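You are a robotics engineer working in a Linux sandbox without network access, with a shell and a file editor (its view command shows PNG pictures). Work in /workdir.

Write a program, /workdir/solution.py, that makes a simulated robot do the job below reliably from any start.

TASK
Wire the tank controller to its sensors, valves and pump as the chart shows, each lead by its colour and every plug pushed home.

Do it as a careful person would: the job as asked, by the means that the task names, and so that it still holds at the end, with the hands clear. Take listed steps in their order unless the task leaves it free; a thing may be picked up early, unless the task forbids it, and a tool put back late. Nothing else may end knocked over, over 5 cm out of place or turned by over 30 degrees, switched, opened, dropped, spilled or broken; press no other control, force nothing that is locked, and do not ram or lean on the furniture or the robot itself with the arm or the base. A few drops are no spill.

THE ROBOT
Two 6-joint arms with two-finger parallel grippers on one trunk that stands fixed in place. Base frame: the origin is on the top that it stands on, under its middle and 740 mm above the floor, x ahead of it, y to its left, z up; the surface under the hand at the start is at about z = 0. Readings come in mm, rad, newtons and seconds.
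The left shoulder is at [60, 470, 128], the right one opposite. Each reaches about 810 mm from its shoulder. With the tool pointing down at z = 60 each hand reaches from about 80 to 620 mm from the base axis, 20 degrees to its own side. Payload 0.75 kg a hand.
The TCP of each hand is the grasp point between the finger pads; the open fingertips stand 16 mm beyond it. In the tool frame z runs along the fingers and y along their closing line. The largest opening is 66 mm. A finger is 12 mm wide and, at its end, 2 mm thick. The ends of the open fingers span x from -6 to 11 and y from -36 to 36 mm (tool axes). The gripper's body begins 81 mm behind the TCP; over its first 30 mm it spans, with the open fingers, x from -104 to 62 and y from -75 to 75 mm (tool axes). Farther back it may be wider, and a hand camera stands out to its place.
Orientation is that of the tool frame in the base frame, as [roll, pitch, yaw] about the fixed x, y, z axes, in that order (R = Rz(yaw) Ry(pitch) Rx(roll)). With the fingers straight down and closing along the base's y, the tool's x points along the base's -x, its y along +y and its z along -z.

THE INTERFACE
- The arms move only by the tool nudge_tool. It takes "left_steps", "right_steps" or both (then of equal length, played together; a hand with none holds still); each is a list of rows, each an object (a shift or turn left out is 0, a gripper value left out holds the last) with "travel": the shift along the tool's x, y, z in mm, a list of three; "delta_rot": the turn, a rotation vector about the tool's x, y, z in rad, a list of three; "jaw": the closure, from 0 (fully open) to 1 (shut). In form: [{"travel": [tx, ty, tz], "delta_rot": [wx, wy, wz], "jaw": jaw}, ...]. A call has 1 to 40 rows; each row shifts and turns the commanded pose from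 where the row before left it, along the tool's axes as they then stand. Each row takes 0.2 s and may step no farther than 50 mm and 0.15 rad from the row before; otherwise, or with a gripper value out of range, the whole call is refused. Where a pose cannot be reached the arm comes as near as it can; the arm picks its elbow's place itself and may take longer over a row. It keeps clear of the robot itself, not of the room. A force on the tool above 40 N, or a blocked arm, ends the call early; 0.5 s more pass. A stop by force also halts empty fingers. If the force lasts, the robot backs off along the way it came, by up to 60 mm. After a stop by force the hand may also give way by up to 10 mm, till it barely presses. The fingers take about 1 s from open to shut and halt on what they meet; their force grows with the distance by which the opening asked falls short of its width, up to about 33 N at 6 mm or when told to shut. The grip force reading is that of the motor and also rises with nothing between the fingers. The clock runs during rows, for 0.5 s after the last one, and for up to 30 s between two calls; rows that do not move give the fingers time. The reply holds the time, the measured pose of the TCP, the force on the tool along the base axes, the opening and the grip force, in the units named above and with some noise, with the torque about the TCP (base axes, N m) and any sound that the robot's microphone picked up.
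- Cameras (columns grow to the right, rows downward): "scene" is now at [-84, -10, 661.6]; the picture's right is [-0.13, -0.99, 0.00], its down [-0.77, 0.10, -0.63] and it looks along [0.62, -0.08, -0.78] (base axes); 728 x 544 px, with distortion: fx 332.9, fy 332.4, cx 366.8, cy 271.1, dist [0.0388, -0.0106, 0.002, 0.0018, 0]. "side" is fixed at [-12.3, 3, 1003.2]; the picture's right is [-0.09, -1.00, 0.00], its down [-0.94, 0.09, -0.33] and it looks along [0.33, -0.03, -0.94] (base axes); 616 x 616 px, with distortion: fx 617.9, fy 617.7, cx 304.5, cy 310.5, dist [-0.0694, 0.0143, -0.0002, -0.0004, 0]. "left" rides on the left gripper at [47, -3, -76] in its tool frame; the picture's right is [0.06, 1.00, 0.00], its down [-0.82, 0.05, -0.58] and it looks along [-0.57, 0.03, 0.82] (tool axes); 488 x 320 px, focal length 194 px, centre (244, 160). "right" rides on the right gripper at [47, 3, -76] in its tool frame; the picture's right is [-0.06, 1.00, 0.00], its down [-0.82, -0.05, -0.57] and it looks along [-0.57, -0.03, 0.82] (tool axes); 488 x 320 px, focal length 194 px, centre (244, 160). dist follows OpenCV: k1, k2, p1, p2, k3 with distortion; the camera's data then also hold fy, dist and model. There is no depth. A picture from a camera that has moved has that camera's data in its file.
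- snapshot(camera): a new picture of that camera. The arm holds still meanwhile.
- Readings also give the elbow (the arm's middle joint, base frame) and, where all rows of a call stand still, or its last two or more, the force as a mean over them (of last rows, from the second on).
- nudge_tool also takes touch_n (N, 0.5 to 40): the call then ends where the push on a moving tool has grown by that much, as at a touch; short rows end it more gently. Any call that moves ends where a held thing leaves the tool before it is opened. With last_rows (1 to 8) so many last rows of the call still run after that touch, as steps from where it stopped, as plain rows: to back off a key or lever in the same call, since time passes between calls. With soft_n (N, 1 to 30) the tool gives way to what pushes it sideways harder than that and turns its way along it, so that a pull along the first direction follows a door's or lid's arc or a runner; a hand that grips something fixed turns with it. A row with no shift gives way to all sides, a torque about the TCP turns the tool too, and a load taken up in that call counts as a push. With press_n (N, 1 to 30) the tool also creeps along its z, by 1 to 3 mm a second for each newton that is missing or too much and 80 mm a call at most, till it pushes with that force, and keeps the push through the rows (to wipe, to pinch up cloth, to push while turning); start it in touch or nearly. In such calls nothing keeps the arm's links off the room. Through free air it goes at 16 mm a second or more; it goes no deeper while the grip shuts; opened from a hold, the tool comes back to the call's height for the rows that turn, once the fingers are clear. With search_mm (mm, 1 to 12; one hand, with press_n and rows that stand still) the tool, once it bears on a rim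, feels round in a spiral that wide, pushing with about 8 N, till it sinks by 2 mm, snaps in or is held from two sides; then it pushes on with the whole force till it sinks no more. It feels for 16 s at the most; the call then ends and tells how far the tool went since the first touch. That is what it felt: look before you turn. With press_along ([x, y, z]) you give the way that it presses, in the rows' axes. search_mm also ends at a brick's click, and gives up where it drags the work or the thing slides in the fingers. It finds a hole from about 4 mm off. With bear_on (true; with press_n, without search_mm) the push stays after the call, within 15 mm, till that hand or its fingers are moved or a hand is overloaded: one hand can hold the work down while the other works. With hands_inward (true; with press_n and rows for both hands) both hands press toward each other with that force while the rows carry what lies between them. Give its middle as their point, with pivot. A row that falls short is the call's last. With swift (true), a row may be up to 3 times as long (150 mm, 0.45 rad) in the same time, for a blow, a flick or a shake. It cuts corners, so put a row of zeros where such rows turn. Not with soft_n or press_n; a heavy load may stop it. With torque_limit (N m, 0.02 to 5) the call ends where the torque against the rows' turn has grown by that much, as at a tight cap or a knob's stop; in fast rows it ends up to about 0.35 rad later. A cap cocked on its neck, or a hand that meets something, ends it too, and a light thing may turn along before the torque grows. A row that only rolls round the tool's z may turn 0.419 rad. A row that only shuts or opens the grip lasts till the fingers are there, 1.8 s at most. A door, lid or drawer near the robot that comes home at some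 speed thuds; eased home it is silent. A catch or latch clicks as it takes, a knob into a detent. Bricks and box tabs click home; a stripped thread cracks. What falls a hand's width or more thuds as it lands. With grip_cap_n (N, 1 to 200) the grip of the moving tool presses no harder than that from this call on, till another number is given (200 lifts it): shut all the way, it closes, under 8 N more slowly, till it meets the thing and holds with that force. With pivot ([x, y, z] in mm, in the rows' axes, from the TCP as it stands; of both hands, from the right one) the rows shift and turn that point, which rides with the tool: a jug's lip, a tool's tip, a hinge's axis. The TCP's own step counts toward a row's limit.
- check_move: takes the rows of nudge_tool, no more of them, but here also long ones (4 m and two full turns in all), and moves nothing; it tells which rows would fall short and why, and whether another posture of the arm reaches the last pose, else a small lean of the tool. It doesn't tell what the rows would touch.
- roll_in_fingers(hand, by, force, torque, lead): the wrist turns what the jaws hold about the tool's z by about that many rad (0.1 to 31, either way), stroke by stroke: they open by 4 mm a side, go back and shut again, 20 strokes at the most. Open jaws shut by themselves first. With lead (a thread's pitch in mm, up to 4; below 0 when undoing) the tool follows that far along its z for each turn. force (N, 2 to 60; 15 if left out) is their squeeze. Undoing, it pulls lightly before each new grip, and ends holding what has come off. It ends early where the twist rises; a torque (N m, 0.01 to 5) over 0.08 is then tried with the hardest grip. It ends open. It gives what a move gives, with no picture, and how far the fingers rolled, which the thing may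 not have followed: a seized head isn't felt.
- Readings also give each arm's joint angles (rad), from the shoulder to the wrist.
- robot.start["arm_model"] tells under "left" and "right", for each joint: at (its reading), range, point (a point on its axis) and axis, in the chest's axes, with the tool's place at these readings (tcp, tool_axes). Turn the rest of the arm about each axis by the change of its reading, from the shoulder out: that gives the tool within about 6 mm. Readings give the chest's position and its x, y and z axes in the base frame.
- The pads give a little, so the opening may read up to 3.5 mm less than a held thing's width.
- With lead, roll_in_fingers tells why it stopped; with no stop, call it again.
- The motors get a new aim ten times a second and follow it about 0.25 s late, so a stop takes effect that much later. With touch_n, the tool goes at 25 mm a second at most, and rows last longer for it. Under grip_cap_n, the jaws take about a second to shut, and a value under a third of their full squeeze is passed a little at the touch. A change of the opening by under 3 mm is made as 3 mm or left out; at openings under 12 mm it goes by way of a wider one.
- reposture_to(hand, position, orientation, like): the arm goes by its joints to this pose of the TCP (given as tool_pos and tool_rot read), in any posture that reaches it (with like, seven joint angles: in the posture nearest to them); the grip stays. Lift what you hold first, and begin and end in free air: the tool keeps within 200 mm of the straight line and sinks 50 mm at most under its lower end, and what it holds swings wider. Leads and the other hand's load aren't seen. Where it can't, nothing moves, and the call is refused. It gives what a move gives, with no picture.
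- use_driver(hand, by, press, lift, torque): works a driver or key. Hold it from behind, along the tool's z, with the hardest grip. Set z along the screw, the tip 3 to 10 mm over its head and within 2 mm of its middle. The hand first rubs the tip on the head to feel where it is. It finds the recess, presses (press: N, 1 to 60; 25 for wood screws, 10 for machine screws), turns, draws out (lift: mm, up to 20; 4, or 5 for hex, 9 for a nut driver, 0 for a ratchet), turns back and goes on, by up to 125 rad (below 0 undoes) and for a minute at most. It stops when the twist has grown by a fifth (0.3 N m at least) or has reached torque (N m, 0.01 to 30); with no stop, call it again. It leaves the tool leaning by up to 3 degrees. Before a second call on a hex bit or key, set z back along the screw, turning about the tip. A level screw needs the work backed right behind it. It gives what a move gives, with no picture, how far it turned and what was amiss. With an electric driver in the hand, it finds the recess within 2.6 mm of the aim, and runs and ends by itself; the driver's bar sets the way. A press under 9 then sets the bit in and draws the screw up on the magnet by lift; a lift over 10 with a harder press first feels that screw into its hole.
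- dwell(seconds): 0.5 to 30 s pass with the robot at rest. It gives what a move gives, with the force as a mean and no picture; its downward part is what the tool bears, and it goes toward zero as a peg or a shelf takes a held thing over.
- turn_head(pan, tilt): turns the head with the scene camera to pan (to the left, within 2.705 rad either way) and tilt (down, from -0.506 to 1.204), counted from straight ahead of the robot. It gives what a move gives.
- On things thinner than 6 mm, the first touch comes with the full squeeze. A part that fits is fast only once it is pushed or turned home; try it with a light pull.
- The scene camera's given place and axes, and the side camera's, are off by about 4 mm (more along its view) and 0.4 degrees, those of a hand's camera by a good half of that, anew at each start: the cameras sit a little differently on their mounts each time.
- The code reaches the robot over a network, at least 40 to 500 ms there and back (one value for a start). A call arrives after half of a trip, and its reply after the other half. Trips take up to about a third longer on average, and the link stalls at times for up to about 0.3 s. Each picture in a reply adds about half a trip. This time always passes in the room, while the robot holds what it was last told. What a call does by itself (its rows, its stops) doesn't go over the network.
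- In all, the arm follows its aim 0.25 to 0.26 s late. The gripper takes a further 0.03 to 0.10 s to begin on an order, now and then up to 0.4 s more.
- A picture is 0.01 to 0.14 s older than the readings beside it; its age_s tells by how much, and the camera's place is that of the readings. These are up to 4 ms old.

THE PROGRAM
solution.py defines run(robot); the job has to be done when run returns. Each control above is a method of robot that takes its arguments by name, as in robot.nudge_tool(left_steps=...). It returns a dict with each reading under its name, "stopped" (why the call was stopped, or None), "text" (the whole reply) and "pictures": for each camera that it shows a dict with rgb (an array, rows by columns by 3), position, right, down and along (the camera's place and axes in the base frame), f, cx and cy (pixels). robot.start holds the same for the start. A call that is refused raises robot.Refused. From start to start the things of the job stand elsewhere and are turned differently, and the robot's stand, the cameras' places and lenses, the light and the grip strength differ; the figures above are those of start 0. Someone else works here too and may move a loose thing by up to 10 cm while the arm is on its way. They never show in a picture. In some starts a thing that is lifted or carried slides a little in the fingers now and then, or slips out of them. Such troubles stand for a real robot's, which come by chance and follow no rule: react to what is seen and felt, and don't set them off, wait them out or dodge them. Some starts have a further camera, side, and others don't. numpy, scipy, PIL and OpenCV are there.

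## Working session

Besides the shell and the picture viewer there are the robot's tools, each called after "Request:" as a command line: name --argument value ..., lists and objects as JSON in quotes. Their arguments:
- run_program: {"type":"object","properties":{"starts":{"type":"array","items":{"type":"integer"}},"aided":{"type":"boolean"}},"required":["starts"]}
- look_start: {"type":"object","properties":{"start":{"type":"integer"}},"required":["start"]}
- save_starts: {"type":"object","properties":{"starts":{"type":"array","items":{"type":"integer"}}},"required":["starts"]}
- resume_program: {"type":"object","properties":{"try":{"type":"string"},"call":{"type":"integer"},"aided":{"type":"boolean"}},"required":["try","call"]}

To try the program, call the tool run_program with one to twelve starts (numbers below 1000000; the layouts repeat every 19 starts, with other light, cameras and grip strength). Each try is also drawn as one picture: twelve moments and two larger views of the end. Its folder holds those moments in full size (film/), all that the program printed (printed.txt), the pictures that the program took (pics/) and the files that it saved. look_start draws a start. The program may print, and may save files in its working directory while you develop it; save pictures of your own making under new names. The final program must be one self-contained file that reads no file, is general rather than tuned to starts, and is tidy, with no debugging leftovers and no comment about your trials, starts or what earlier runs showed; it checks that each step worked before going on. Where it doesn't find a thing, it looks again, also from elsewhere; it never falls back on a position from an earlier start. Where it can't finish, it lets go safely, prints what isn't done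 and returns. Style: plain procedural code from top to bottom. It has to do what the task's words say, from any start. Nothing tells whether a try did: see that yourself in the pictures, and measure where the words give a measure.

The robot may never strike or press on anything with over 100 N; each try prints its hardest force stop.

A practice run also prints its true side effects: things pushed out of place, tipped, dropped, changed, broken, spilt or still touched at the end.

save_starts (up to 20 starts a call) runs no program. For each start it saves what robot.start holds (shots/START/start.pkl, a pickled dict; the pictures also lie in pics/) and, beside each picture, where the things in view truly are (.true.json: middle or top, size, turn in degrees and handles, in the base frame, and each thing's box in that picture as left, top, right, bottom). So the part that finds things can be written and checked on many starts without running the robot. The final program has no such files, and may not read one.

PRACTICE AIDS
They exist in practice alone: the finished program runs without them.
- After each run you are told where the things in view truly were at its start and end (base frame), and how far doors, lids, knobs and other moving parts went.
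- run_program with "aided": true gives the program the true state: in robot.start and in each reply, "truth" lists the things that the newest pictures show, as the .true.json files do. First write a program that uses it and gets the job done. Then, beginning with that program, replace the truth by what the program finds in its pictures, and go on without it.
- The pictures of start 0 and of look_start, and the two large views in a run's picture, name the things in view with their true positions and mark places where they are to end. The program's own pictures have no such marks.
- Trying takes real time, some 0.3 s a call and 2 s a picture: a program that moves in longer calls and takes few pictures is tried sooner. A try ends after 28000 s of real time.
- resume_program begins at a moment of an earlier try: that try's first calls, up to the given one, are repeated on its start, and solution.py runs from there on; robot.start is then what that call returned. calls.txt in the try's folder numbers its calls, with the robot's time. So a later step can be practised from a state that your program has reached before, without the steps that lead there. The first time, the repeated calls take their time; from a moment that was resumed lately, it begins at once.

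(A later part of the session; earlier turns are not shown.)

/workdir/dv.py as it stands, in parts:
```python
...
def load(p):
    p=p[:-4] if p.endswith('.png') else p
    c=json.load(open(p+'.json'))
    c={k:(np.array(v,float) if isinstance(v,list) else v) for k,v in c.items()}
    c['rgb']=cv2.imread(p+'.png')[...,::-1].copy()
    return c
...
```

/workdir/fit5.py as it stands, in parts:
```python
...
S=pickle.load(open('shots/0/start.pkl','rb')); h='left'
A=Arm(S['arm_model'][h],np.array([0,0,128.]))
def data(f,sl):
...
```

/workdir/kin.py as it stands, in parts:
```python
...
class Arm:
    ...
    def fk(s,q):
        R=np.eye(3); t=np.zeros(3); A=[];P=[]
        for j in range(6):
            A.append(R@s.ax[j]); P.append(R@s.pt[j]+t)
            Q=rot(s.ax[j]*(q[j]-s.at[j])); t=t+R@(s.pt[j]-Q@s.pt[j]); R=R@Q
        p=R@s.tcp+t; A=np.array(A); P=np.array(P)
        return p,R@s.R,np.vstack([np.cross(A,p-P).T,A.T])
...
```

Request:
run_program --starts '[3,10,11,12,13,16]' --aided true

```text
start 3: the program ran to its end; ended at 167 s after 107 calls; force stops 0; side effects: none; picture: runs/011_start3/film.png
truly, at the start (base frame, mm): blue lead middle [257.0, 50.0, 3.0]; blue plug middle [282.0, 295.0, 7.0], turned 167.0 degrees; blue plug middle [233.0, -196.0, 7.0], turned 167.0 degrees; yellow lead middle [354.0, -207.0, 4.0]; yellow plug middle [271.0, 12.0, 7.0], turned 40.0 degrees; yellow plug middle [348.0, -450.0, 7.0], turned 170.0 degrees; green lead middle [301.0, -52.0, 4.0]; green plug middle [320.0, 193.0, 7.0], turned 169.0 degrees; green plug middle [318.0, -296.0, 7.0], turned -167.0 degrees; red lead middle [305.0, -145.0, 3.0]; red plug middle [329.0, 95.0, 7.0], turned 172.0 degrees; red plug middle [290.0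, -382.0, 7.0], turned -168.0 degrees; white lead middle [385.0, -51.0, 4.0]; white plug middle [390.0, 193.0, 7.0], turned -179.0 degrees; white plug middle [403.0, -291.0, 7.0], turned -156.0 degrees; wiring chart middle [630.0, -100.0, 187.0], turned -90.0 degrees
truly, at the end (base frame, mm): blue lead middle [257.0, 50.0, 3.0]; blue plug middle [282.0, 295.0, 7.0], turned 167.0 degrees; blue plug middle [233.0, -196.0, 7.0], turned 167.0 degrees; yellow lead middle [354.0, -207.0, 4.0]; yellow plug middle [271.0, 12.0, 7.0], turned 40.0 degrees; yellow plug middle [348.0, -450.0, 7.0], turned 170.0 degrees; green lead middle [301.0, -52.0, 4.0]; green plug middle [320.0, 193.0, 7.0], turned 169.0 degrees; green plug middle [318.0, -296.0, 7.0], turned -167.0 degrees; red lead middle [305.0, -145.0, 3.0]; red plug middle [329.0, 95.0, 7.0], turned 172.0 degrees; red plug middle [290.0, -382.0, 7.0], turned -168.0 degrees; white lead middle [385.0, -51.0, 4.0]; white plug middle [390.0, 193.0, 7.0], turned -179.0 degrees; white plug middle [403.0, -291.0, 7.0], turned -156.0 degrees; tie mounts carton middle [590.0, 583.0, 15.0], turned -86.0 degrees
bench 418 -76.0 [ 118    0  140   71 6889]
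dev far [292. 224. 171.] [ 1.12 -0.23  2.14 -0.64  1.04  1.4 ]
ctl far [292. -76. 171.] [ 1.36  0.84  0.56 -0.59  1.59  1.3 ]
ctl [367. -20. 135.] [ 1.09  0.49  1.27 -0.29  0.93  0.6 ]
ctl [361. -62. 135.] [ 1.22  1.    0.37 -0.51  1.79  1.56]
ctl [347. -30.  93.] [ 1.1   0.82  0.75 -0.16  1.49  1.11]
ctl [351.  11. 115.] [ 1.05  0.33  1.63 -0.22  0.6   1.09]
dev [357. 123.  86.] [ 0.99  0.29  1.71 -0.35  0.98  1.16]
dev [357. 229.  86.] [ 0.81  0.05  2.05 -0.34  0.83  1.02]
dev [357. 322.  86.] [ 0.57 -0.14  2.27 -0.28  0.74  0.76]
side [402. 248. 144.] [ 0.46  0.04  1.85  0.28  1.01 -0.88]
side [402. 160. 144.] [ 0.87  0.49  1.19 -0.3   1.63  2.09]
dev far [ 292. -376.  171.] [ 0.67 -0.68  2.47 -0.47  0.91  0.88]
ctl far [292. -76. 171.] [ 1.28  0.21  1.61 -0.63  1.2   1.48]
ctl [ 367. -132.  135.] [ 0.9   0.08  1.89 -0.22  0.69  0.42]
ctl [361. -90. 135.] [ 1.11  0.43  1.36 -0.54  1.36  1.66]
ctl [ 347. -122.   93.] [ 0.94  0.31  1.62 -0.16  1.11  1.  ]
ctl [ 351. -163.  115.] [ 0.8  -0.03  2.13  0.04  0.44  0.67]
dev [ 357. -275.   86.] [ 0.71 -0.05  2.17 -0.32  0.78  0.91]
dev [ 357. -381.   86.] [ 0.37 -0.22  2.36 -0.19  0.69  0.5 ]
dev [ 357. -474.   86.] [-0.02 -0.28  2.41  0.01  0.67 -0.02]
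side [ 402. -400.  144.] [ 0.02 -0.08  1.99  0.36  1.13 -1.34]
side [ 402. -312.  144.] [ 0.61  0.14  1.72 -0.34  1.39  1.91]
chart [ 371. -156.  163.] [ 1.01  0.09  1.8  -0.62  0.99  1.29]
chart [ 376. -156.  191.] [ 1.06  0.05  1.84 -0.83  0.99  1.44]

start 10: the program ran to its end; ended at 168 s after 107 calls; force stops 0; side effects: none; picture: runs/011_start10/film.png
truly, at the start (base frame, mm): blue lead middle [246.0, 302.0, 3.0]; blue plug middle [215.0, 547.0, 7.0], turned 179.0 degrees; blue plug middle [249.0, 56.0, 7.0], turned 162.0 degrees; yellow lead middle [151.0, 39.0, 3.0]; yellow plug middle [168.0, 285.0, 7.0], turned 170.0 degrees; yellow plug middle [134.0, -208.0, 7.0], turned 170.0 degrees; green lead middle [293.0, 216.0, 3.0]; green plug middle [295.0, 462.0, 7.0], turned 172.0 degrees; green plug middle [290.0, -31.0, 7.0], turned 169.0 degrees; red lead middle [224.0, 70.0, 3.0]; red plug middle [221.0, 317.0, 7.0], turned 166.0 degrees; red plug middle [227.0, -176.0, 7.0], turned 175.0 degrees; white lead middle [272.0, 86.0, 3.0]; white plug middle [261.0, 333.0, 7.0], turned 178.0 degrees; white plug middle [283.0, -160.0, 7.0], turned 173.0 degrees; rail stops carton middle [490.0, -536.0, 23.0], turned -87.0 degrees
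truly, at the end (base frame, mm): blue lead middle [246.0, 302.0, 3.0]; blue plug middle [215.0, 547.0, 7.0], turned 179.0 degrees; blue plug middle [249.0, 56.0, 7.0], turned 162.0 degrees; yellow lead middle [151.0, 39.0, 3.0]; yellow plug middle [168.0, 285.0, 7.0], turned 170.0 degrees; yellow plug middle [134.0, -208.0, 7.0], turned 170.0 degrees; green lead middle [293.0, 216.0, 3.0]; green plug middle [295.0, 462.0, 7.0], turned 172.0 degrees; green plug middle [290.0, -31.0, 7.0], turned 169.0 degrees; red lead middle [224.0, 70.0, 3.0]; red plug middle [221.0, 317.0, 7.0], turned 166.0 degrees; red plug middle [227.0, -176.0, 7.0], turned 175.0 degrees; white lead middle [272.0, 86.0, 3.0]; white plug middle [261.0, 333.0, 7.0], turned 178.0 degrees; white plug middle [283.0, -160.0, 7.0], turned 173.0 degrees; rail stops carton middle [490.0, -536.0, 23.0], turned -87.0 degrees
bench 324 147.0 [   6   44  141   74 6858]
dev far [198. 447. 171.] [ 0.76 -1.23  2.63 -0.42  1.3   0.79]
ctl far [198. 147. 171.] [ 1.5  -0.07  1.96 -0.64  1.26  1.7 ]
ctl [273. 203. 135.] [ 1.01 -0.28  2.28 -0.32  0.68  0.6 ]
ctl [267. 161. 135.] [ 1.25  0.11  1.84 -0.54  1.3   1.86]
ctl [253. 193.  93.] [ 1.05 -0.02  2.07 -0.18  1.01  1.14]
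ctl [257. 234. 115.] [ 0.9  -0.42  2.5  -0.08  0.45  0.86]
dev [263. 346.  86.] [ 0.74 -0.45  2.54 -0.32  0.81  0.94]
dev [263. 452.  86.] [ 0.13 -0.65  2.67 -0.06  0.78  0.17]
dev [263. 545.  86.] [-0.51 -0.57  2.62  0.23  0.8  -0.65]
side [308. 471. 144.] [-0.28 -0.36  2.26  0.37  1.24 -1.63]
side [308. 383. 144.] [ 0.59 -0.23  2.15 -0.35  1.33  1.92]
dev far [ 198. -153.  171.] [ 1.5  -0.08  1.98 -0.64  1.26  1.7 ]
ctl far [198. 147. 171.] [ 1.53  1.06  0.18 -0.59  1.83  1.37]
ctl [273.  91. 135.] [ 1.32  1.47 -0.66 -0.35  1.9   0.52]
ctl [267. 133. 135.] [ 1.39  0.97  0.47 -0.45  1.82  1.76]
ctl [253. 101.  93.] [ 1.3   1.15  0.12 -0.17  1.82  1.25]
ctl [257.  60. 115.] [ 1.31  1.69 -1.08 -0.28  1.97  1.02]
dev [263. -52.  86.] [ 1.26  1.75 -1.21 -0.52  2.42  0.84]
dev [ 263. -158.   86.] [ 1.16  1.87 -1.63 -0.72  2.65  0.48]
dev [ 263. -251.   86.] [ 1.02  1.9  -1.93 -1.08  2.81 -0.06]
side [ 308. -177.  144.] [ 0.8   1.69 -1.59  0.34  2.7  -0.1 ]
side [308. -89. 144.] [ 1.1   1.46 -0.75 -0.53  2.62  1.89]
chart [277.  67. 163.] [ 1.38  1.3  -0.37 -0.66  1.98  1.04]
chart [282.  67. 191.] [ 1.42  1.3  -0.39 -0.84  1.93  0.99]

start 11: the program ran to its end; ended at 138 s after 107 calls; force stops 0; side effects: none; picture: runs/011_start11/film.png
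truly, at the start (base frame, mm): blue lead middle [151.0, -14.0, 3.0]; blue plug middle [135.0, 233.0, 7.0], turned 177.0 degrees; blue plug middle [167.0, -260.0, 7.0], turned 177.0 degrees; yellow lead middle [211.0, -148.0, 3.0]; yellow plug middle [211.0, 99.0, 7.0], turned 174.0 degrees; yellow plug middle [212.0, -395.0, 7.0], turned 174.0 degrees; green lead middle [255.0, 97.0, 3.0]; green plug middle [257.0, 344.0, 7.0], turned 165.0 degrees; green plug middle [250.0, -150.0, 7.0], turned 158.0 degrees; red lead middle [309.0, -92.0, 3.0]; red plug middle [350.0, 144.0, 7.0], turned 174.0 degrees; red plug middle [293.0, -325.0, 7.0], turned -167.0 degrees; white lead middle [336.0, 3.0, 28.0]; white plug middle [469.0, 63.0, 85.0], turned 59.0 degrees; white plug middle [327.0, -214.0, 7.0], turned 3.0 degrees; wiring chart middle [584.0, -30.0, 187.0], turned -90.0 degrees
truly, at the end (base frame, mm): blue lead middle [151.0, -14.0, 3.0]; blue plug middle [135.0, 233.0, 7.0], turned 177.0 degrees; blue plug middle [167.0, -260.0, 7.0], turned 177.0 degrees; yellow lead middle [211.0, -148.0, 3.0]; yellow plug middle [211.0, 99.0, 7.0], turned 174.0 degrees; yellow plug middle [212.0, -395.0, 7.0], turned 174.0 degrees; green lead middle [255.0, 97.0, 3.0]; green plug middle [257.0, 344.0, 7.0], turned 165.0 degrees; green plug middle [250.0, -150.0, 7.0], turned 158.0 degrees; red lead middle [309.0, -92.0, 3.0]; red plug middle [350.0, 144.0, 7.0], turned 174.0 degrees; red plug middle [293.0, -325.0, 7.0], turned -167.0 degrees; white lead middle [336.0, 3.0, 28.0]; white plug middle [469.0, 63.0, 85.0], turned 59.0 degrees; white plug middle [327.0, -214.0, 7.0], turned 3.0 degrees; tie mounts carton middle [540.0, 633.0, 15.0], turned -86.0 degrees
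bench 372 -19.0 [  90   16  139   78 6891]
dev far [246. 281. 171.] [ 1.21 -0.48  2.34 -0.64  1.12  1.44]
ctl far [246. -19. 171.] [ 1.42  0.5   1.17 -0.61  1.41  1.5 ]
ctl [321.  37. 135.] [ 1.13  0.25  1.65 -0.35  0.81  0.7 ]
ctl [315.  -5. 135.] [ 1.26  0.72  0.87 -0.52  1.62  1.69]
ctl [301.  27.  93.] [ 1.13  0.51  1.31 -0.17  1.26  1.18]
ctl [305.  68. 115.] [ 1.08  0.12  1.94 -0.29  0.51  1.2 ]
dev [311. 180.  86.] [ 1.01  0.08  2.01 -0.38  0.9   1.22]
dev [311. 286.  86.] [ 0.79 -0.18  2.31 -0.35  0.79  1.01]
dev [311. 379.  86.] [ 0.46 -0.37  2.48 -0.23  0.73  0.61]
side [356. 305. 144.] [ 0.35 -0.17  2.08  0.31  1.02 -1.01]
side [356. 217. 144.] [ 0.86  0.23  1.59 -0.3   1.5   2.13]
dev far [ 246. -319.  171.] [ 1.13 -0.61  2.43 -0.61  1.12  1.34]
ctl far [246. -19. 171.] [ 1.41  0.36  1.39 -0.62  1.34  1.54]
ctl [321. -75. 135.] [ 1.08  0.15  1.79 -0.34  0.76  0.67]
ctl [315. -33. 135.] [ 1.24  0.56  1.15 -0.52  1.5   1.73]
ctl [301. -65.  93.] [ 1.1   0.39  1.5  -0.17  1.18  1.16]
ctl [ 305. -106.  115.] [ 1.03  0.02  2.07 -0.24  0.47  1.11]
dev [ 311. -218.   86.] [ 0.94 -0.02  2.13 -0.38  0.85  1.17]
dev [ 311. -324.   86.] [ 0.67 -0.26  2.39 -0.31  0.76  0.87]
dev [ 311. -417.   86.] [ 0.28 -0.42  2.52 -0.15  0.71  0.38]
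side [ 356. -343.  144.] [ 0.23 -0.2   2.12  0.34  1.05 -1.14]
side [ 356. -255.  144.] [ 0.8   0.14  1.71 -0.32  1.45  2.08]
chart [325. -99. 163.] [ 1.18  0.18  1.68 -0.63  1.12  1.42]
chart [330. -99. 191.] [ 1.24  0.15  1.7  -0.83  1.14  1.54]

start 12: the program ran to its end; ended at 137 s after 107 calls; force stops 0; side effects: none; picture: runs/011_start12/film.png
truly, at the start (base frame, mm): blue lead middle [187.0, 25.0, 3.0]; blue plug middle [197.0, 272.0, 7.0], turned 171.0 degrees; blue plug middle [177.0, -221.0, 7.0], turned 171.0 degrees; yellow lead middle [371.0, -119.0, 5.0]; yellow plug middle [403.0, 125.0, 8.0], turned -13.0 degrees; yellow plug middle [347.0, -364.0, 8.0], turned 176.0 degrees; green lead middle [379.0, -47.0, 4.0]; green plug middle [390.0, 198.0, 8.0], turned -179.0 degrees; green plug middle [380.0, -291.0, 8.0], turned 9.0 degrees; red lead middle [288.0, 46.0, 3.0]; red plug middle [266.0, 292.0, 7.0], turned 173.0 degrees; red plug middle [309.0, -200.0, 7.0], turned 179.0 degrees; white lead middle [341.0, 98.0, 3.0]; white plug middle [338.0, 344.0, 7.0], turned 175.0 degrees; white plug middle [343.0, -149.0, 8.0], turned -5.0 degrees; wiring chart middle [633.0, -47.0, 187.0], turned -90.0 degrees
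truly, at the end (base frame, mm): blue lead middle [187.0, 25.0, 3.0]; blue plug middle [197.0, 272.0, 7.0], turned 171.0 degrees; blue plug middle [177.0, -221.0, 7.0], turned 171.0 degrees; yellow lead middle [371.0, -119.0, 5.0]; yellow plug middle [403.0, 125.0, 8.0], turned -13.0 degrees; yellow plug middle [347.0, -364.0, 8.0], turned 176.0 degrees; green lead middle [379.0, -47.0, 4.0]; green plug middle [390.0, 198.0, 8.0], turned -179.0 degrees; green plug middle [380.0, -291.0, 8.0], turned 9.0 degrees; red lead middle [288.0, 46.0, 3.0]; red plug middle [266.0, 292.0, 7.0], turned 173.0 degrees; red plug middle [309.0, -200.0, 7.0], turned 179.0 degrees; white lead middle [341.0, 98.0, 3.0]; white plug middle [338.0, 344.0, 7.0], turned 175.0 degrees; white plug middle [343.0, -149.0, 8.0], turned -5.0 degrees; rail stops carton middle [590.0, -636.0, 23.0], turned -87.0 degrees
bench 416 28.0 [  69   40  134   32 2594]
dev far [290. 328. 171.] [ 0.89 -0.55  2.39 -0.57  0.97  1.14]
ctl far [290.  28. 171.] [ 1.31  0.36  1.39 -0.62  1.28  1.46]
ctl [365.  84. 135.] [ 0.97  0.19  1.73 -0.27  0.74  0.52]
ctl [359.  42. 135.] [ 1.15  0.59  1.1  -0.53  1.48  1.65]
ctl [345.  74.  93.] [ 1.01  0.44  1.42 -0.16  1.19  1.06]
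ctl [349. 115. 115.] [ 0.91  0.07  2.   -0.09  0.47  0.87]
dev [355. 227.  86.] [ 0.82  0.05  2.05 -0.34  0.83  1.03]
dev [355. 333.  86.] [ 0.54 -0.16  2.29 -0.27  0.73  0.72]
dev [355. 426.  86.] [ 0.19 -0.27  2.4  -0.1   0.67  0.26]
side [400. 352. 144.] [ 0.17 -0.07  1.98  0.34  1.08 -1.19]
side [400. 264. 144.] [ 0.71  0.23  1.6  -0.33  1.45  1.99]
dev far [ 290. -272.  171.] [ 1.04 -0.38  2.27 -0.62  1.01  1.31]
ctl far [290.  28. 171.] [ 1.34  0.57  1.05 -0.6   1.4   1.41]
ctl [365. -28. 135.] [ 1.05  0.34  1.51 -0.29  0.83  0.58]
ctl [359.  14. 135.] [ 1.19  0.87  0.59 -0.53  1.7   1.57]
ctl [345. -18.  93.] [ 1.06  0.61  1.13 -0.16  1.32  1.1 ]
ctl [349. -59. 115.] [ 0.99  0.21  1.81 -0.18  0.53  1.02]
dev [ 355. -171.   86.] [ 0.92  0.17  1.88 -0.35  0.9   1.12]
dev [ 355. -277.   86.] [ 0.71 -0.06  2.18 -0.32  0.78  0.91]
dev [ 355. -370.   86.] [ 0.42 -0.22  2.35 -0.22  0.7   0.56]
side [ 400. -296.  144.] [ 0.33 -0.03  1.93  0.31  1.04 -1.02]
side [ 400. -208.  144.] [ 0.8   0.35  1.41 -0.31  1.54  2.06]
chart [369. -52. 163.] [ 1.13  0.38  1.38 -0.6   1.17  1.32]
chart [374. -52. 191.] [ 1.18  0.35  1.42 -0.79  1.16  1.43]

start 13: the program ran to its end; ended at 157 s after 107 calls; force stops 0; side effects: none; picture: runs/011_start13/film.png
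truly, at the start (base frame, mm): blue lead middle [226.0, 139.0, 3.0]; blue plug middle [227.0, 385.0, 7.0], turned 172.0 degrees; blue plug middle [220.0, -106.0, 7.0], turned -176.0 degrees; yellow lead middle [233.0, -62.0, 4.0]; yellow plug middle [192.0, 182.0, 7.0], turned -10.0 degrees; yellow plug middle [270.0, -306.0, 7.0], turned -179.0 degrees; green lead middle [288.0, 45.0, 4.0]; green plug middle [278.0, 291.0, 7.0], turned 1.0 degrees; green plug middle [292.0, -202.0, 7.0], turned -178.0 degrees; red lead middle [277.0, 48.0, 4.0]; red plug middle [330.0, 286.0, 7.0], turned 173.0 degrees; red plug middle [217.0, -190.0, 7.0], turned -146.0 degrees; white lead middle [382.0, 116.0, 3.0]; white plug middle [385.0, 363.0, 7.0], turned 174.0 degrees; white plug middle [378.0, -131.0, 7.0], turned 171.0 degrees; wiring chart middle [635.0, 20.0, 187.0], turned -90.0 degrees
truly, at the end (base frame, mm): blue lead middle [226.0, 139.0, 3.0]; blue plug middle [227.0, 385.0, 7.0], turned 172.0 degrees; blue plug middle [220.0, -106.0, 7.0], turned -176.0 degrees; yellow lead middle [233.0, -62.0, 4.0]; yellow plug middle [192.0, 182.0, 7.0], turned -10.0 degrees; yellow plug middle [270.0, -306.0, 7.0], turned -179.0 degrees; green lead middle [288.0, 45.0, 4.0]; green plug middle [278.0, 291.0, 7.0], turned 1.0 degrees; green plug middle [292.0, -202.0, 7.0], turned -178.0 degrees; red lead middle [277.0, 48.0, 4.0]; red plug middle [330.0, 286.0, 7.0], turned 173.0 degrees; red plug middle [217.0, -190.0, 7.0], turned -146.0 degrees; white lead middle [382.0, 116.0, 3.0]; white plug middle [385.0, 363.0, 7.0], turned 174.0 degrees; white plug middle [378.0, -131.0, 7.0], turned 171.0 degrees; rail stops carton middle [590.0, -636.0, 23.0], turned -87.0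 degrees
bench 414 39.0 [  62    0  137   73 6378]
dev far [288. 339. 171.] [ 0.85 -0.59  2.41 -0.55  0.96  1.1 ]
ctl far [288.  39. 171.] [ 1.31  0.32  1.45 -0.62  1.26  1.47]
ctl [363.  95. 135.] [ 0.96  0.16  1.77 -0.26  0.73  0.51]
ctl [357.  53. 135.] [ 1.15  0.55  1.17 -0.53  1.45  1.66]
ctl [343.  85.  93.] [ 1.    0.4   1.48 -0.16  1.17  1.05]
ctl [347. 126. 115.] [ 0.89  0.04  2.04 -0.07  0.46  0.84]
dev [353. 238.  86.] [ 0.8   0.02  2.09 -0.34  0.82  1.01]
dev [353. 344.  86.] [ 0.51 -0.18  2.32 -0.26  0.72  0.68]
dev [353. 437.  86.] [ 0.15 -0.29  2.41 -0.08  0.67  0.2 ]
side [398. 363. 144.] [ 0.14 -0.08  1.99  0.35  1.09 -1.23]
side [398. 275. 144.] [ 0.69  0.2   1.63 -0.33  1.44  1.98]
dev far [ 288. -261.  171.] [ 1.07 -0.35  2.24 -0.63  1.02  1.35]
ctl far [288.  39. 171.] [ 1.35  0.61  0.97 -0.6   1.43  1.4 ]
ctl [363. -17. 135.] [ 1.06  0.37  1.47 -0.29  0.85  0.59]
ctl [357.  25. 135.] [ 1.2   0.98  0.37 -0.54  1.79  1.52]
ctl [343.  -7.  93.] [ 1.08  0.65  1.06 -0.16  1.35  1.11]
ctl [347. -48. 115.] [ 1.01  0.23  1.78 -0.2   0.54  1.05]
dev [ 353. -160.   86.] [ 0.94  0.19  1.85 -0.36  0.92  1.13]
dev [ 353. -266.   86.] [ 0.74 -0.04  2.16 -0.33  0.79  0.94]
dev [ 353. -359.   86.] [ 0.46 -0.21  2.34 -0.23  0.71  0.61]
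side [ 398. -285.  144.] [ 0.37 -0.02  1.92  0.31  1.03 -0.99]
side [ 398. -197.  144.] [ 0.82  0.38  1.37 -0.31  1.56  2.07]
chart [367. -41. 163.] [ 1.15  0.41  1.33 -0.6   1.19  1.32]
chart [372. -41. 191.] [ 1.19  0.38  1.37 -0.79  1.18  1.42]

start 16: the program ran to its end; ended at 140 s after 107 calls; force stops 0; side effects: none; picture: runs/011_start16/film.png
truly, at the start (base frame, mm): blue lead middle [148.0, 28.0, 3.0]; blue plug middle [153.0, 275.0, 7.0], turned 172.0 degrees; blue plug middle [142.0, -219.0, 7.0], turned 172.0 degrees; yellow lead middle [236.0, -32.0, 4.0]; yellow plug middle [331.0, 190.0, 7.0], turned -36.0 degrees; yellow plug middle [218.0, -272.0, 7.0], turned -175.0 degrees; green lead middle [209.0, 88.0, 3.0]; green plug middle [233.0, 334.0, 7.0], turned 173.0 degrees; green plug middle [185.0, -157.0, 7.0], turned 169.0 degrees; red lead middle [274.0, -3.0, 3.0]; red plug middle [271.0, 244.0, 7.0], turned 158.0 degrees; red plug middle [285.0, -250.0, 7.0], turned 169.0 degrees; white lead middle [293.0, 99.0, 3.0]; white plug middle [285.0, 346.0, 7.0], turned 172.0 degrees; white plug middle [297.0, -148.0, 7.0], turned 165.0 degrees; wiring chart middle [582.0, 61.0, 187.0], turned -91.0 degrees
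truly, at the end (base frame, mm): blue lead middle [148.0, 28.0, 3.0]; blue plug middle [153.0, 275.0, 7.0], turned 172.0 degrees; blue plug middle [142.0, -219.0, 7.0], turned 172.0 degrees; yellow lead middle [236.0, -32.0, 4.0]; yellow plug middle [331.0, 190.0, 7.0], turned -36.0 degrees; yellow plug middle [218.0, -272.0, 7.0], turned -175.0 degrees; green lead middle [209.0, 88.0, 3.0]; green plug middle [233.0, 334.0, 7.0], turned 173.0 degrees; green plug middle [185.0, -157.0, 7.0], turned 169.0 degrees; red lead middle [274.0, -3.0, 3.0]; red plug middle [271.0, 244.0, 7.0], turned 158.0 degrees; red plug middle [285.0, -250.0, 7.0], turned 169.0 degrees; white lead middle [293.0, 99.0, 3.0]; white plug middle [285.0, 346.0, 7.0], turned 172.0 degrees; white plug middle [297.0, -148.0, 7.0], turned 165.0 degrees; rail stops carton middle [540.0, -586.0, 23.0], turned -87.0 degrees
bench 366 90.0 [  34   18  142   79 7343]
dev far [240. 390. 171.] [ 0.88 -0.89  2.55 -0.52  1.11  1.03]
ctl far [240.  90. 171.] [ 1.4   0.13  1.72 -0.64  1.24  1.6 ]
ctl [315. 146. 135.] [ 1.   -0.05  2.04 -0.3   0.68  0.57]
ctl [309. 104. 135.] [ 1.2   0.32  1.54 -0.54  1.35  1.77]
ctl [295. 136.  93.] [ 1.03  0.19  1.8  -0.17  1.07  1.1 ]
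ctl [299. 177. 115.] [ 0.91 -0.17  2.28 -0.1   0.43  0.89]
dev [305. 289.  86.] [ 0.8  -0.2   2.33 -0.35  0.79  1.02]
dev [305. 395.  86.] [ 0.4  -0.41  2.52 -0.2   0.73  0.53]
dev [305. 488.  86.] [-0.1  -0.47  2.56  0.05  0.71 -0.14]
side [350. 414. 144.] [-0.03 -0.25  2.16  0.36  1.14 -1.39]
side [350. 326. 144.] [ 0.66 -0.02  1.92 -0.34  1.37  1.97]
dev far [ 240. -210.  171.] [ 1.32 -0.25  2.15 -0.65  1.16  1.57]
ctl far [240.  90. 171.] [ 1.45  0.89  0.46 -0.61  1.68  1.35]
ctl [315.  34. 135.] [ 1.2   0.46  1.33 -0.35  0.94  0.74]
ctl [309.  76. 135.] [ 1.31  1.    0.37 -0.51  1.83  1.63]
ctl [295.  44.  93.] [ 1.2   0.77  0.84 -0.16  1.47  1.21]
ctl [299.   3. 115.] [ 1.17  0.3   1.67 -0.34  0.61  1.3 ]
dev [ 305. -109.   86.] [ 1.12  0.25  1.77 -0.37  1.    1.3 ]
dev [ 305. -215.   86.] [ 0.96 -0.02  2.13 -0.38  0.86  1.19]
dev [ 305. -308.   86.] [ 0.74 -0.24  2.37 -0.33  0.78  0.95]
side [ 350. -234.  144.] [ 0.57 -0.08  1.99  0.25  0.97 -0.77]
side [ 350. -146.  144.] [ 0.97  0.41  1.32 -0.28  1.62  2.21]
chart [319.  10. 163.] [ 1.28  0.53  1.14 -0.6   1.32  1.38]
chart [324.  10. 191.] [ 1.32  0.5   1.17 -0.78  1.32  1.46]
```

```bash
cd /workdir; ls runs
```

```text
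002_start0
003_start0
004_start0
005_start0
006_start0
007_start0
008_start0
009_start0
010_start0
011_start10
011_start11
011_start12
011_start13
011_start16
011_start3
```

```bash
cd /workdir; cat > sv.py <<'E'
import pickle,glob,numpy as np
from kin import *
import matplotlib; matplotlib.use('Agg'); import matplotlib.pyplot as plt
np.set_printoptions(precision=1,suppress=True,linewidth=200)
fig,ax=plt.subplots(6,6,figsize=(20,15))
for si,s in enumerate([3,11,12,13,16,10]):
    D=pickle.load(open(f'runs/011_start{s}/log.pkl','rb')); L=D['log']
    for h,mk in(('left','o'),('right','x')):
        if s==10 and h=='right': continue
        A=Arm(D['start']['arm_model'][h],np.array([0,0,128.]))
        M=[m for m in L if m['kind']=='move' and m['hand']==h]
        dq=np.array([m['q']-m['q0'] for m in M]); e=np.array([m['c']-m['q'] for m in M])*1e3
        Jz=[]
        for m in M:
            p,R,J=A.fk(m['q']); Jz.append(J[2]+np.cross(J[3:].T,-R[:,2]*150)[:,2])
        Jz=np.array(Jz)
        for j in range(6):
            x=Jz[:,j] if j in(1,2,3,4) else np.arange(len(M))
            ax[si,j].scatter(x,e[:,j],c=np.where(dq[:,j]>.02,'r',np.where(dq[:,j]>.003,'orange',np.where(dq[:,j]<-.02,'b',np.where(dq[:,j]<-.003,'c','.7')))),marker=mk,s=18); ax[si,j].grid(True)
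        cr=np.array([(L[i+1]['q']-L[i]['q'])*np.sign(L[i]['q']-L[i]['q0']) for i in range(len(L)-1) if L[i+1]['kind']=='dwell' and L[i]['hand']==h])*1e3
        print(s,h,'creep',cr.mean(0),cr.std(0))
plt.tight_layout(); plt.savefig('v/a.png',dpi=90)
E
python sv.py
```

```text
Traceback (most recent call last):
  File "/workdir/sv.py", line 3, in <module>
    import matplotlib; matplotlib.use('Agg'); import matplotlib.pyplot as plt
    ^^^^^^^^^^^^^^^^^
ModuleNotFoundError: No module named 'matplotlib'
```

View /workdir/v/a.png

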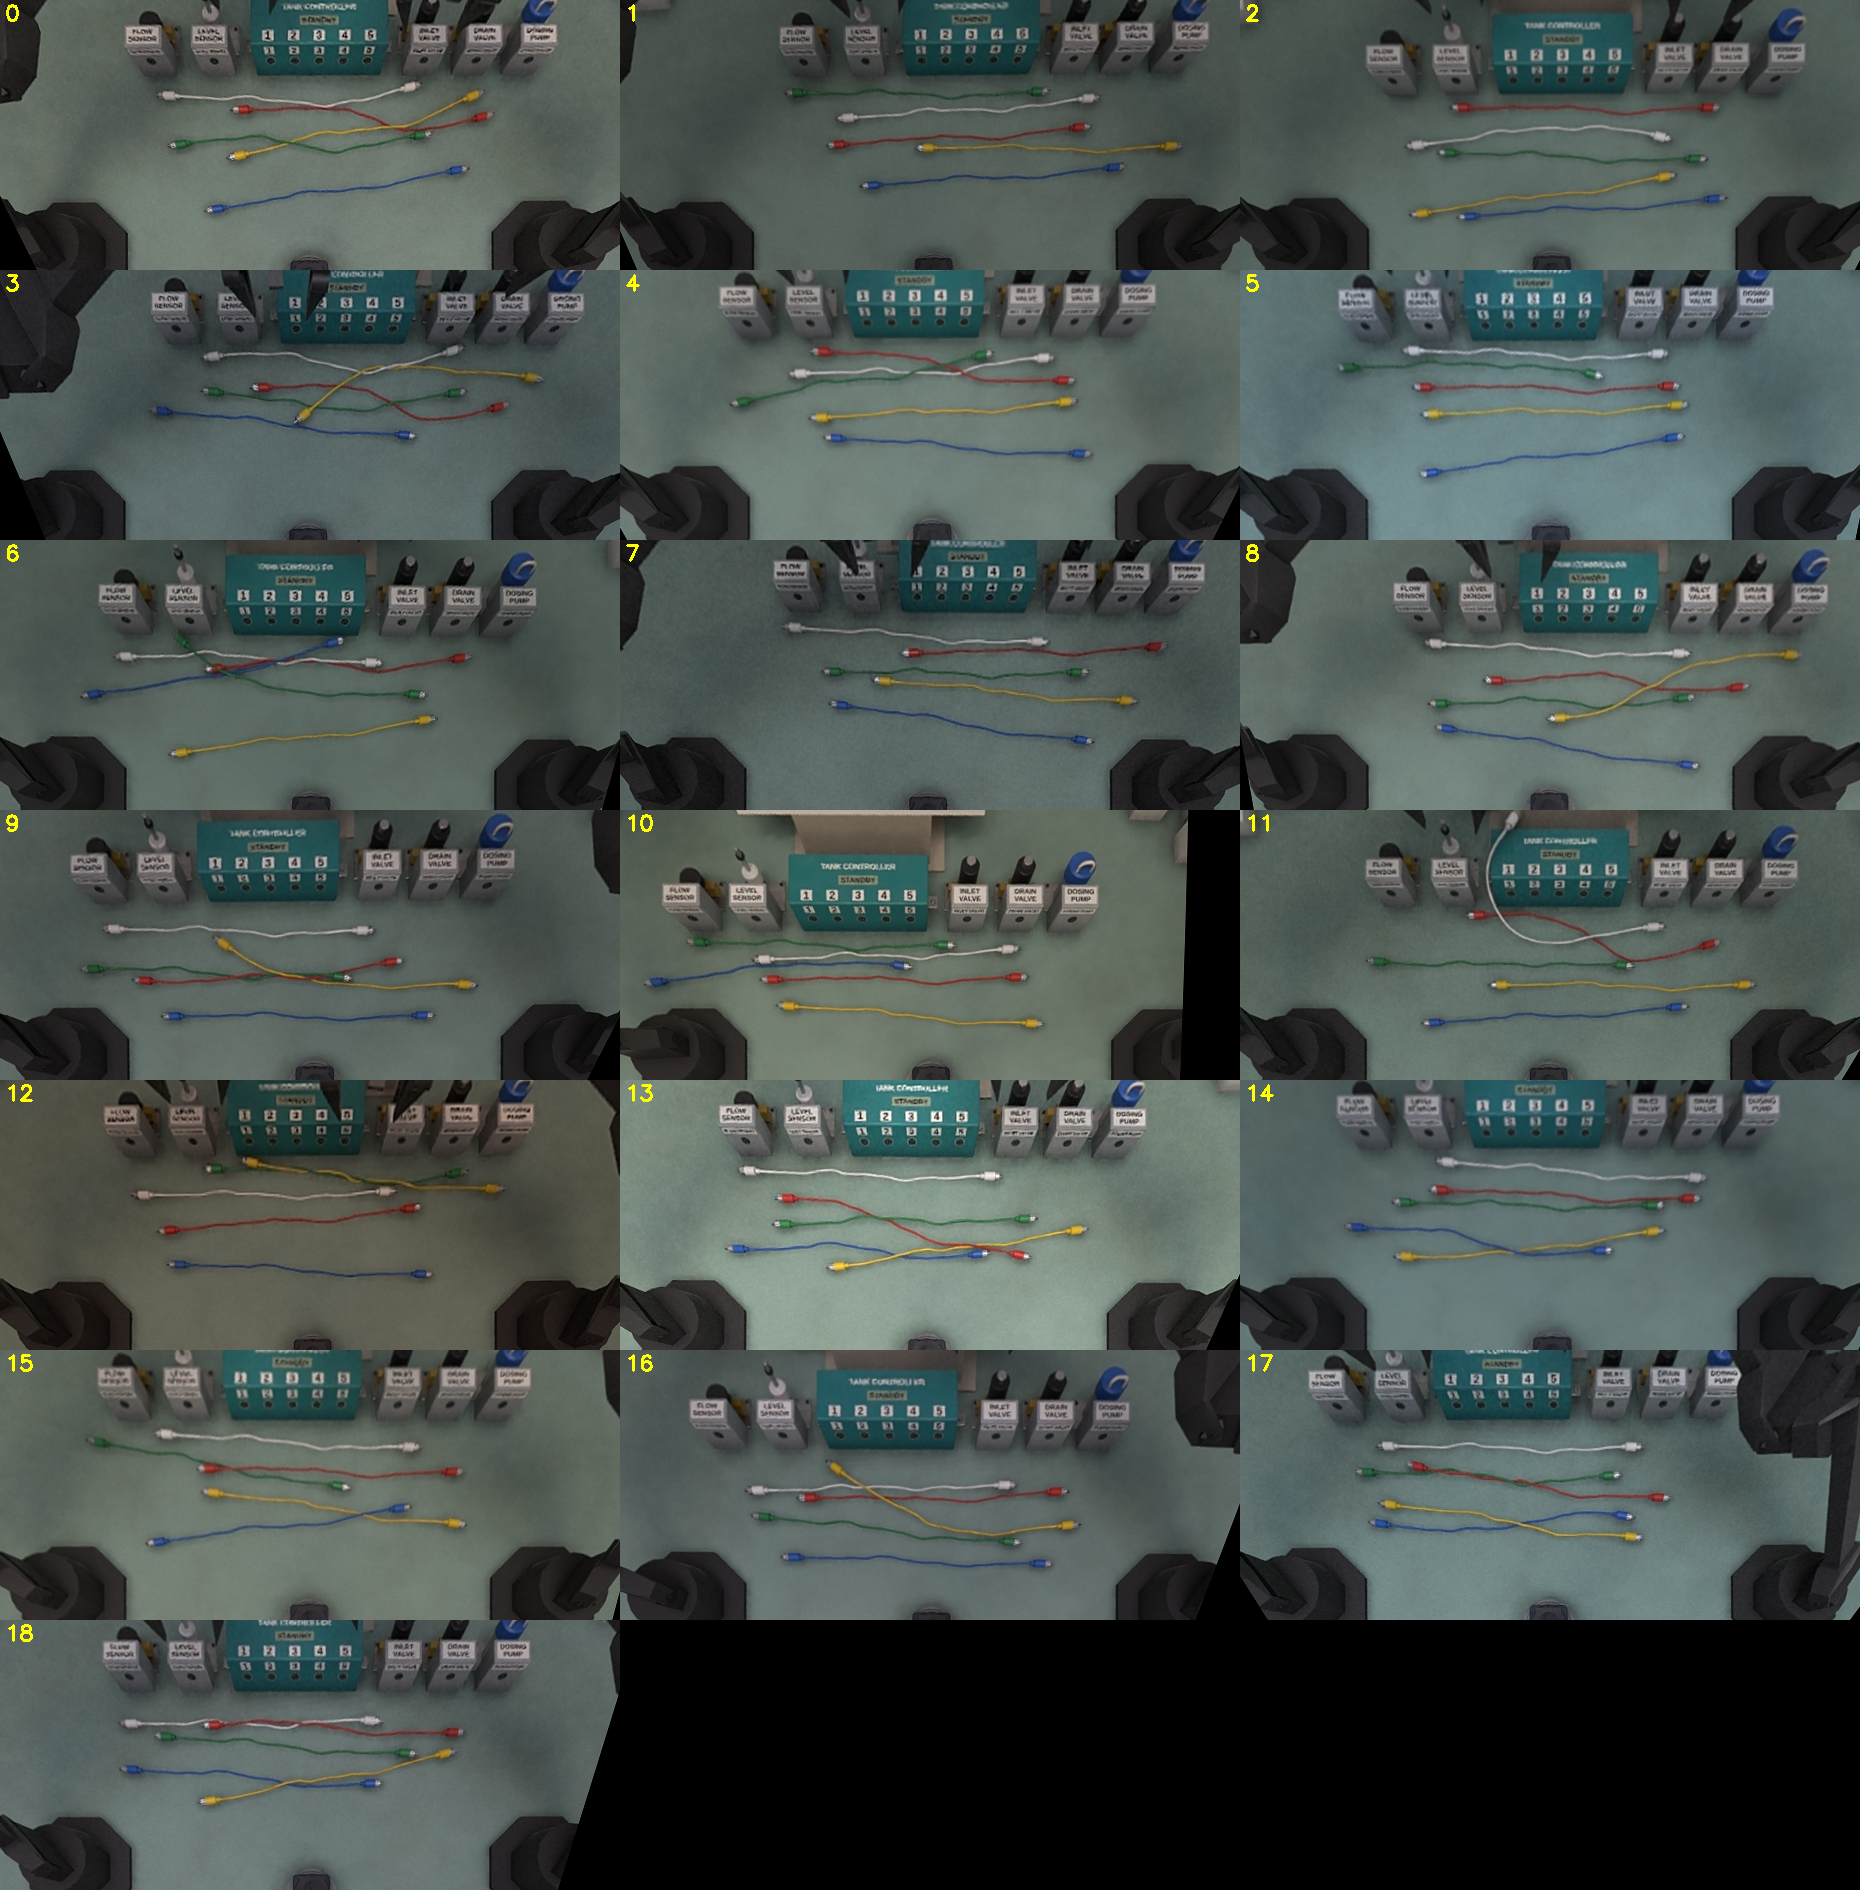

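```bash
cd /workdir; cat > sv.py <<'E'
import pickle,glob,numpy as np
from kin import *
np.set_printoptions(precision=1,suppress=True,linewidth=200)
for si,s in enumerate([3,11,12,13,16]):
    D=pickle.load(open(f'runs/011_start{s}/log.pkl','rb')); L=D['log']
    for h,mk in(('left','o'),('right','x')):
        A=Arm(D['start']['arm_model'][h],np.array([0,0,128.]))
        M=[m for m in L if m['kind']=='move' and m['hand']==h]
        dq=np.array([m['q']-m['q0'] for m in M]); e=np.array([m['c']-m['q'] for m in M])*1e3
        Jz=[]
        for m in M:
            p,R,J=A.fk(m['q']); Jz.append(J[2]+np.cross(J[3:].T,-R[:,2]*150)[:,2])
        Jz=np.array(Jz); o=''
        for j in range(6):
            k=abs(dq[:,j])>.003
            X=np.c_[np.ones(len(M)),np.sign(dq[:,j]),(Jz[:,j]-Jz[:,j].mean())/100*(0<j<5)][k]
            b=np.linalg.lstsq(X,e[k,j],rcond=None)[0]; o+='| %5.1f %4.1f %4.1f s%.1f '%(*b,(X@b-e[k,j]).std())
        print(s,h[0],o)
        if s==11 and h=='left':
            for a,b,c in zip(dq*1e3,e,Jz): print('     ',a.round(),b,c[1:5].round())
        cr=np.array([(L[i+1]['q']-L[i]['q'])*np.sign(L[i]['q']-L[i]['q0']) for i in range(len(L)-1) if L[i+1]['kind']=='dwell' and L[i]['hand']==h])*1e3
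        if s==11: print(s,h,'creep',cr.mean(0),cr.std(0))
E
python sv.py
```

```text
3 l |   4.7 -0.4  0.0 s8.0 |   2.6 11.7  4.6 s3.5 |  -5.8  6.5 -4.6 s5.4 |  -8.4  2.8 -41.0 s6.1 |   3.6  2.5  8.3 s3.8 |   3.1  0.5  0.0 s7.0 
3 r |  -1.2  2.3  0.0 s3.2 |  -4.6  9.7  4.7 s3.1 |   0.4  5.9  5.2 s4.1 |  -3.2  6.4 -41.8 s7.7 |  -1.1  4.1 18.0 s3.7 |  -1.3  4.1  0.0 s5.9 
11 l |   0.2  0.9  0.0 s5.9 |   0.9 10.1  3.5 s3.9 |  -3.8  9.5 -2.3 s4.9 |  -0.8  2.3 -52.8 s4.7 |   1.5  3.6 11.1 s4.7 |  -0.6  1.0  0.0 s7.0 
      [-917. -746.  670.   13.   61. -912.] [ 18.3 -11.5  11.5 -13.8  -2.3  17. ] [-203. -294.    1.    0.]
      [1234.   18.  471. -656. -654. 1477.] [-0.6  5.5  3.5  2.2  0.8 -7.6] [-212. -298.  -26.   -4.]
      [  219.   968. -1152.    17.   282.    54.] [ -0.8  11.7 -21.7  10.2   9.1  -1.9] [-495. -303.  -28.   -2.]
      [-295. -223.  454.  268. -582. -794.] [ -4.6 -16.2   9.9   7.7 -11.6 -13.6] [-441. -304.  -12.  -18.]
      [ 129.  457. -776. -161.  804.  970.] [ 2.1  1.   0.  -1.6 -1.4  5.5] [-540. -297.  -25.    3.]
      [-122. -198.  437.  342. -359. -500.] [ -4.1 -19.9   5.5  12.1  -3.1  -8.6] [-495. -293.   -8.   -2.]
      [ -52. -395.  629. -113. -745.    9.] [ -3.  -13.1   6.8  -0.6  -5.1  -0.4] [-390. -291.   -6.  -25.]
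      [-80. -41.  71. -82. 370.  16.] [  1.5 -13.6   8.   -1.5  11.8   6. ] [-355. -269.  -12.   -6.]
      [-218. -260.  304.   32. -108. -208.] [-1.5 -7.   1.6 -1.6  8.9 -3.1] [-273. -265.  -10.   -9.]
      [-323. -192.  167.  125.  -50. -399.] [-5.6 -3.9  5.5 -9.5 -3.5 -0.4] [-221. -272.   -6.  -14.]
      [ -112.   188.  -378.   543.   283. -1627.] [ -1.2   9.1 -16.8  -9.2   6.2   9.4] [-298. -292.   12.   -9.]
      [ 506.  401. -504. -623.  484. 3144.] [  0.    9.3 -10.3  -3.2   5.4   1. ] [-407. -283.  -14.    9.]
      [ 228. -374.  366.   50. -274. -964.] [ 3.2 -5.   1.9  3.8 -1.8 -2.4] [-311. -297.  -11.   -5.]
      [ 14.  14.  12. -44.  31.  13.] [ 3.  13.6  3.4 -4.5  3.7  2.7] [-311. -292.  -13.   -2.]
      [ 1.  9.  6. -3.  3.  6.] [-4.9 12.   2.2  1.5  1.4  3.6] [-312. -290.  -13.   -1.]
      [-0.  1.  1.  0. -0.  1.] [-7.7 10.2 -0.5  3.6  1.8  1.2] [-312. -290.  -13.   -1.]
      [-34.   0.   1.  -6.  44.  42.] [-4.9 -0.4 -0.8 -1.   9.6 -0.3] [-310. -288.  -14.    1.]
      [-31. -16.  -0.  -7.   4.   0.] [-6.2 -6.6 -2.5  1.   8.1  2.1] [-307. -290.  -14.    1.]
      [ 2. -4.  0.  7.  4.  9.] [-0.1 -7.1 -4.1  2.1  6.2 -4.5] [-306. -290.  -14.    1.]
      [-18. -66.  -0.   5. -40. -29.] [-2.5 -7.   2.6  1.1 -2.5 -3. ] [-295. -300.  -14.   -5.]
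      [ -1. -12.   0.   0.  -1.  -6.] [-2.5 -6.8  1.1  2.  -0.8 -3.2] [-293. -301.  -14.   -5.]
      [-0. -2.  0.  1. -1. -1.] [ 0.2 -1.7  2.2 -2.2  2.7 -4.2] [-293. -301.  -14.   -5.]
      [ 35. -38.  31.  -2. -42.  -8.] [ 0.5 -6.6  7.4 -1.2 -4.9 -8.3] [-284. -304.  -13.   -8.]
      [  2.  -3.   0. -12.  -0. -12.] [-1.3 -0.6 -4.7 -2.7 -2.2 -2.2] [-283. -304.  -14.   -8.]
      [ 1.  0. -2. -2.  1.  1.] [-1.   2.4 -9.  -0.1  1.7 -4.7] [-283. -304.  -14.   -8.]
      [-27.  14.   3.  32. -15. -58.] [-6.9 18.6 -1.6  3.5  2.9 -5.7] [-287. -303.  -13.   -8.]
      [ -1.   4.   1.   1.  -8. -10.] [-7.5  9.1  6.5  4.4 -8.4 -9.8] [-288. -303.  -12.   -8.]
      [-1044.  -261.  -121.   288.   569. -1126.] [ 12.    0.6 -17.5 -10.6   5.7  12.5] [-200. -294.    1.    1.]
11 left creep [-0.3  1.   2.6  1.   1.9  0.5] [0.6 1.2 2.1 2.1 1.9 1.7]
11 r |  -4.0  1.1  0.0 s5.1 |  -2.1 10.2  5.8 s3.2 |  -3.4  7.4 13.1 s3.1 |   5.7  3.0 -27.7 s7.6 |  -1.4  3.6  8.6 s3.9 |  -7.4  2.1  0.0 s6.9 
11 right creep [0.4 1.3 2.3 1.1 2.7 1.3] [0.4 1.6 2.  1.4 1.8 1.8]
12 l |   2.0  1.2  0.0 s4.0 |  -1.2 11.7  5.6 s3.2 |  -1.7  7.7 12.5 s3.9 |  -3.7  3.7 -47.1 s6.9 |   0.1  3.1 11.4 s3.4 |   1.0  2.0  0.0 s6.4 
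12 r |   1.2  0.4  0.0 s4.8 |  -2.8 10.5  4.2 s2.7 |  -1.1  5.2 -0.8 s4.8 |  -4.9  1.8 -21.8 s6.0 |   0.4  2.5 14.0 s4.0 |   2.2  1.1  0.0 s5.6 
13 l |   1.6  1.2  0.0 s6.8 |  -1.2 10.5  6.1 s3.4 |  -1.2  7.0 30.7 s4.7 |  -3.0  3.8 -35.3 s7.4 |  -1.6  1.8 32.7 s5.2 |   1.6  3.4  0.0 s9.3 
13 r |  -1.9 -0.5  0.0 s6.1 |  -1.6 11.1  6.4 s5.5 |  -4.1  6.6 13.6 s9.6 |  -0.6  2.8 -30.9 s7.1 |   2.0  3.2  5.1 s7.0 |  -3.9  1.6  0.0 s7.2 
16 l |  -2.8  1.7  0.0 s4.6 |   0.1 11.1  6.9 s2.6 |  -3.8  7.7  8.6 s2.2 |   7.3  4.8 -61.1 s8.3 |  -1.5  3.9 -6.2 s4.1 |  -6.2  1.5  0.0 s8.1 
16 r |  -1.5 -0.2  0.0 s8.4 |   4.9 12.0  2.8 s5.8 | -10.2 10.5 -1.0 s6.5 |   0.5  3.1 -48.7 s6.7 |   3.9  5.8 21.1 s4.4 |  -5.3  0.3  0.0 s8.7 
```

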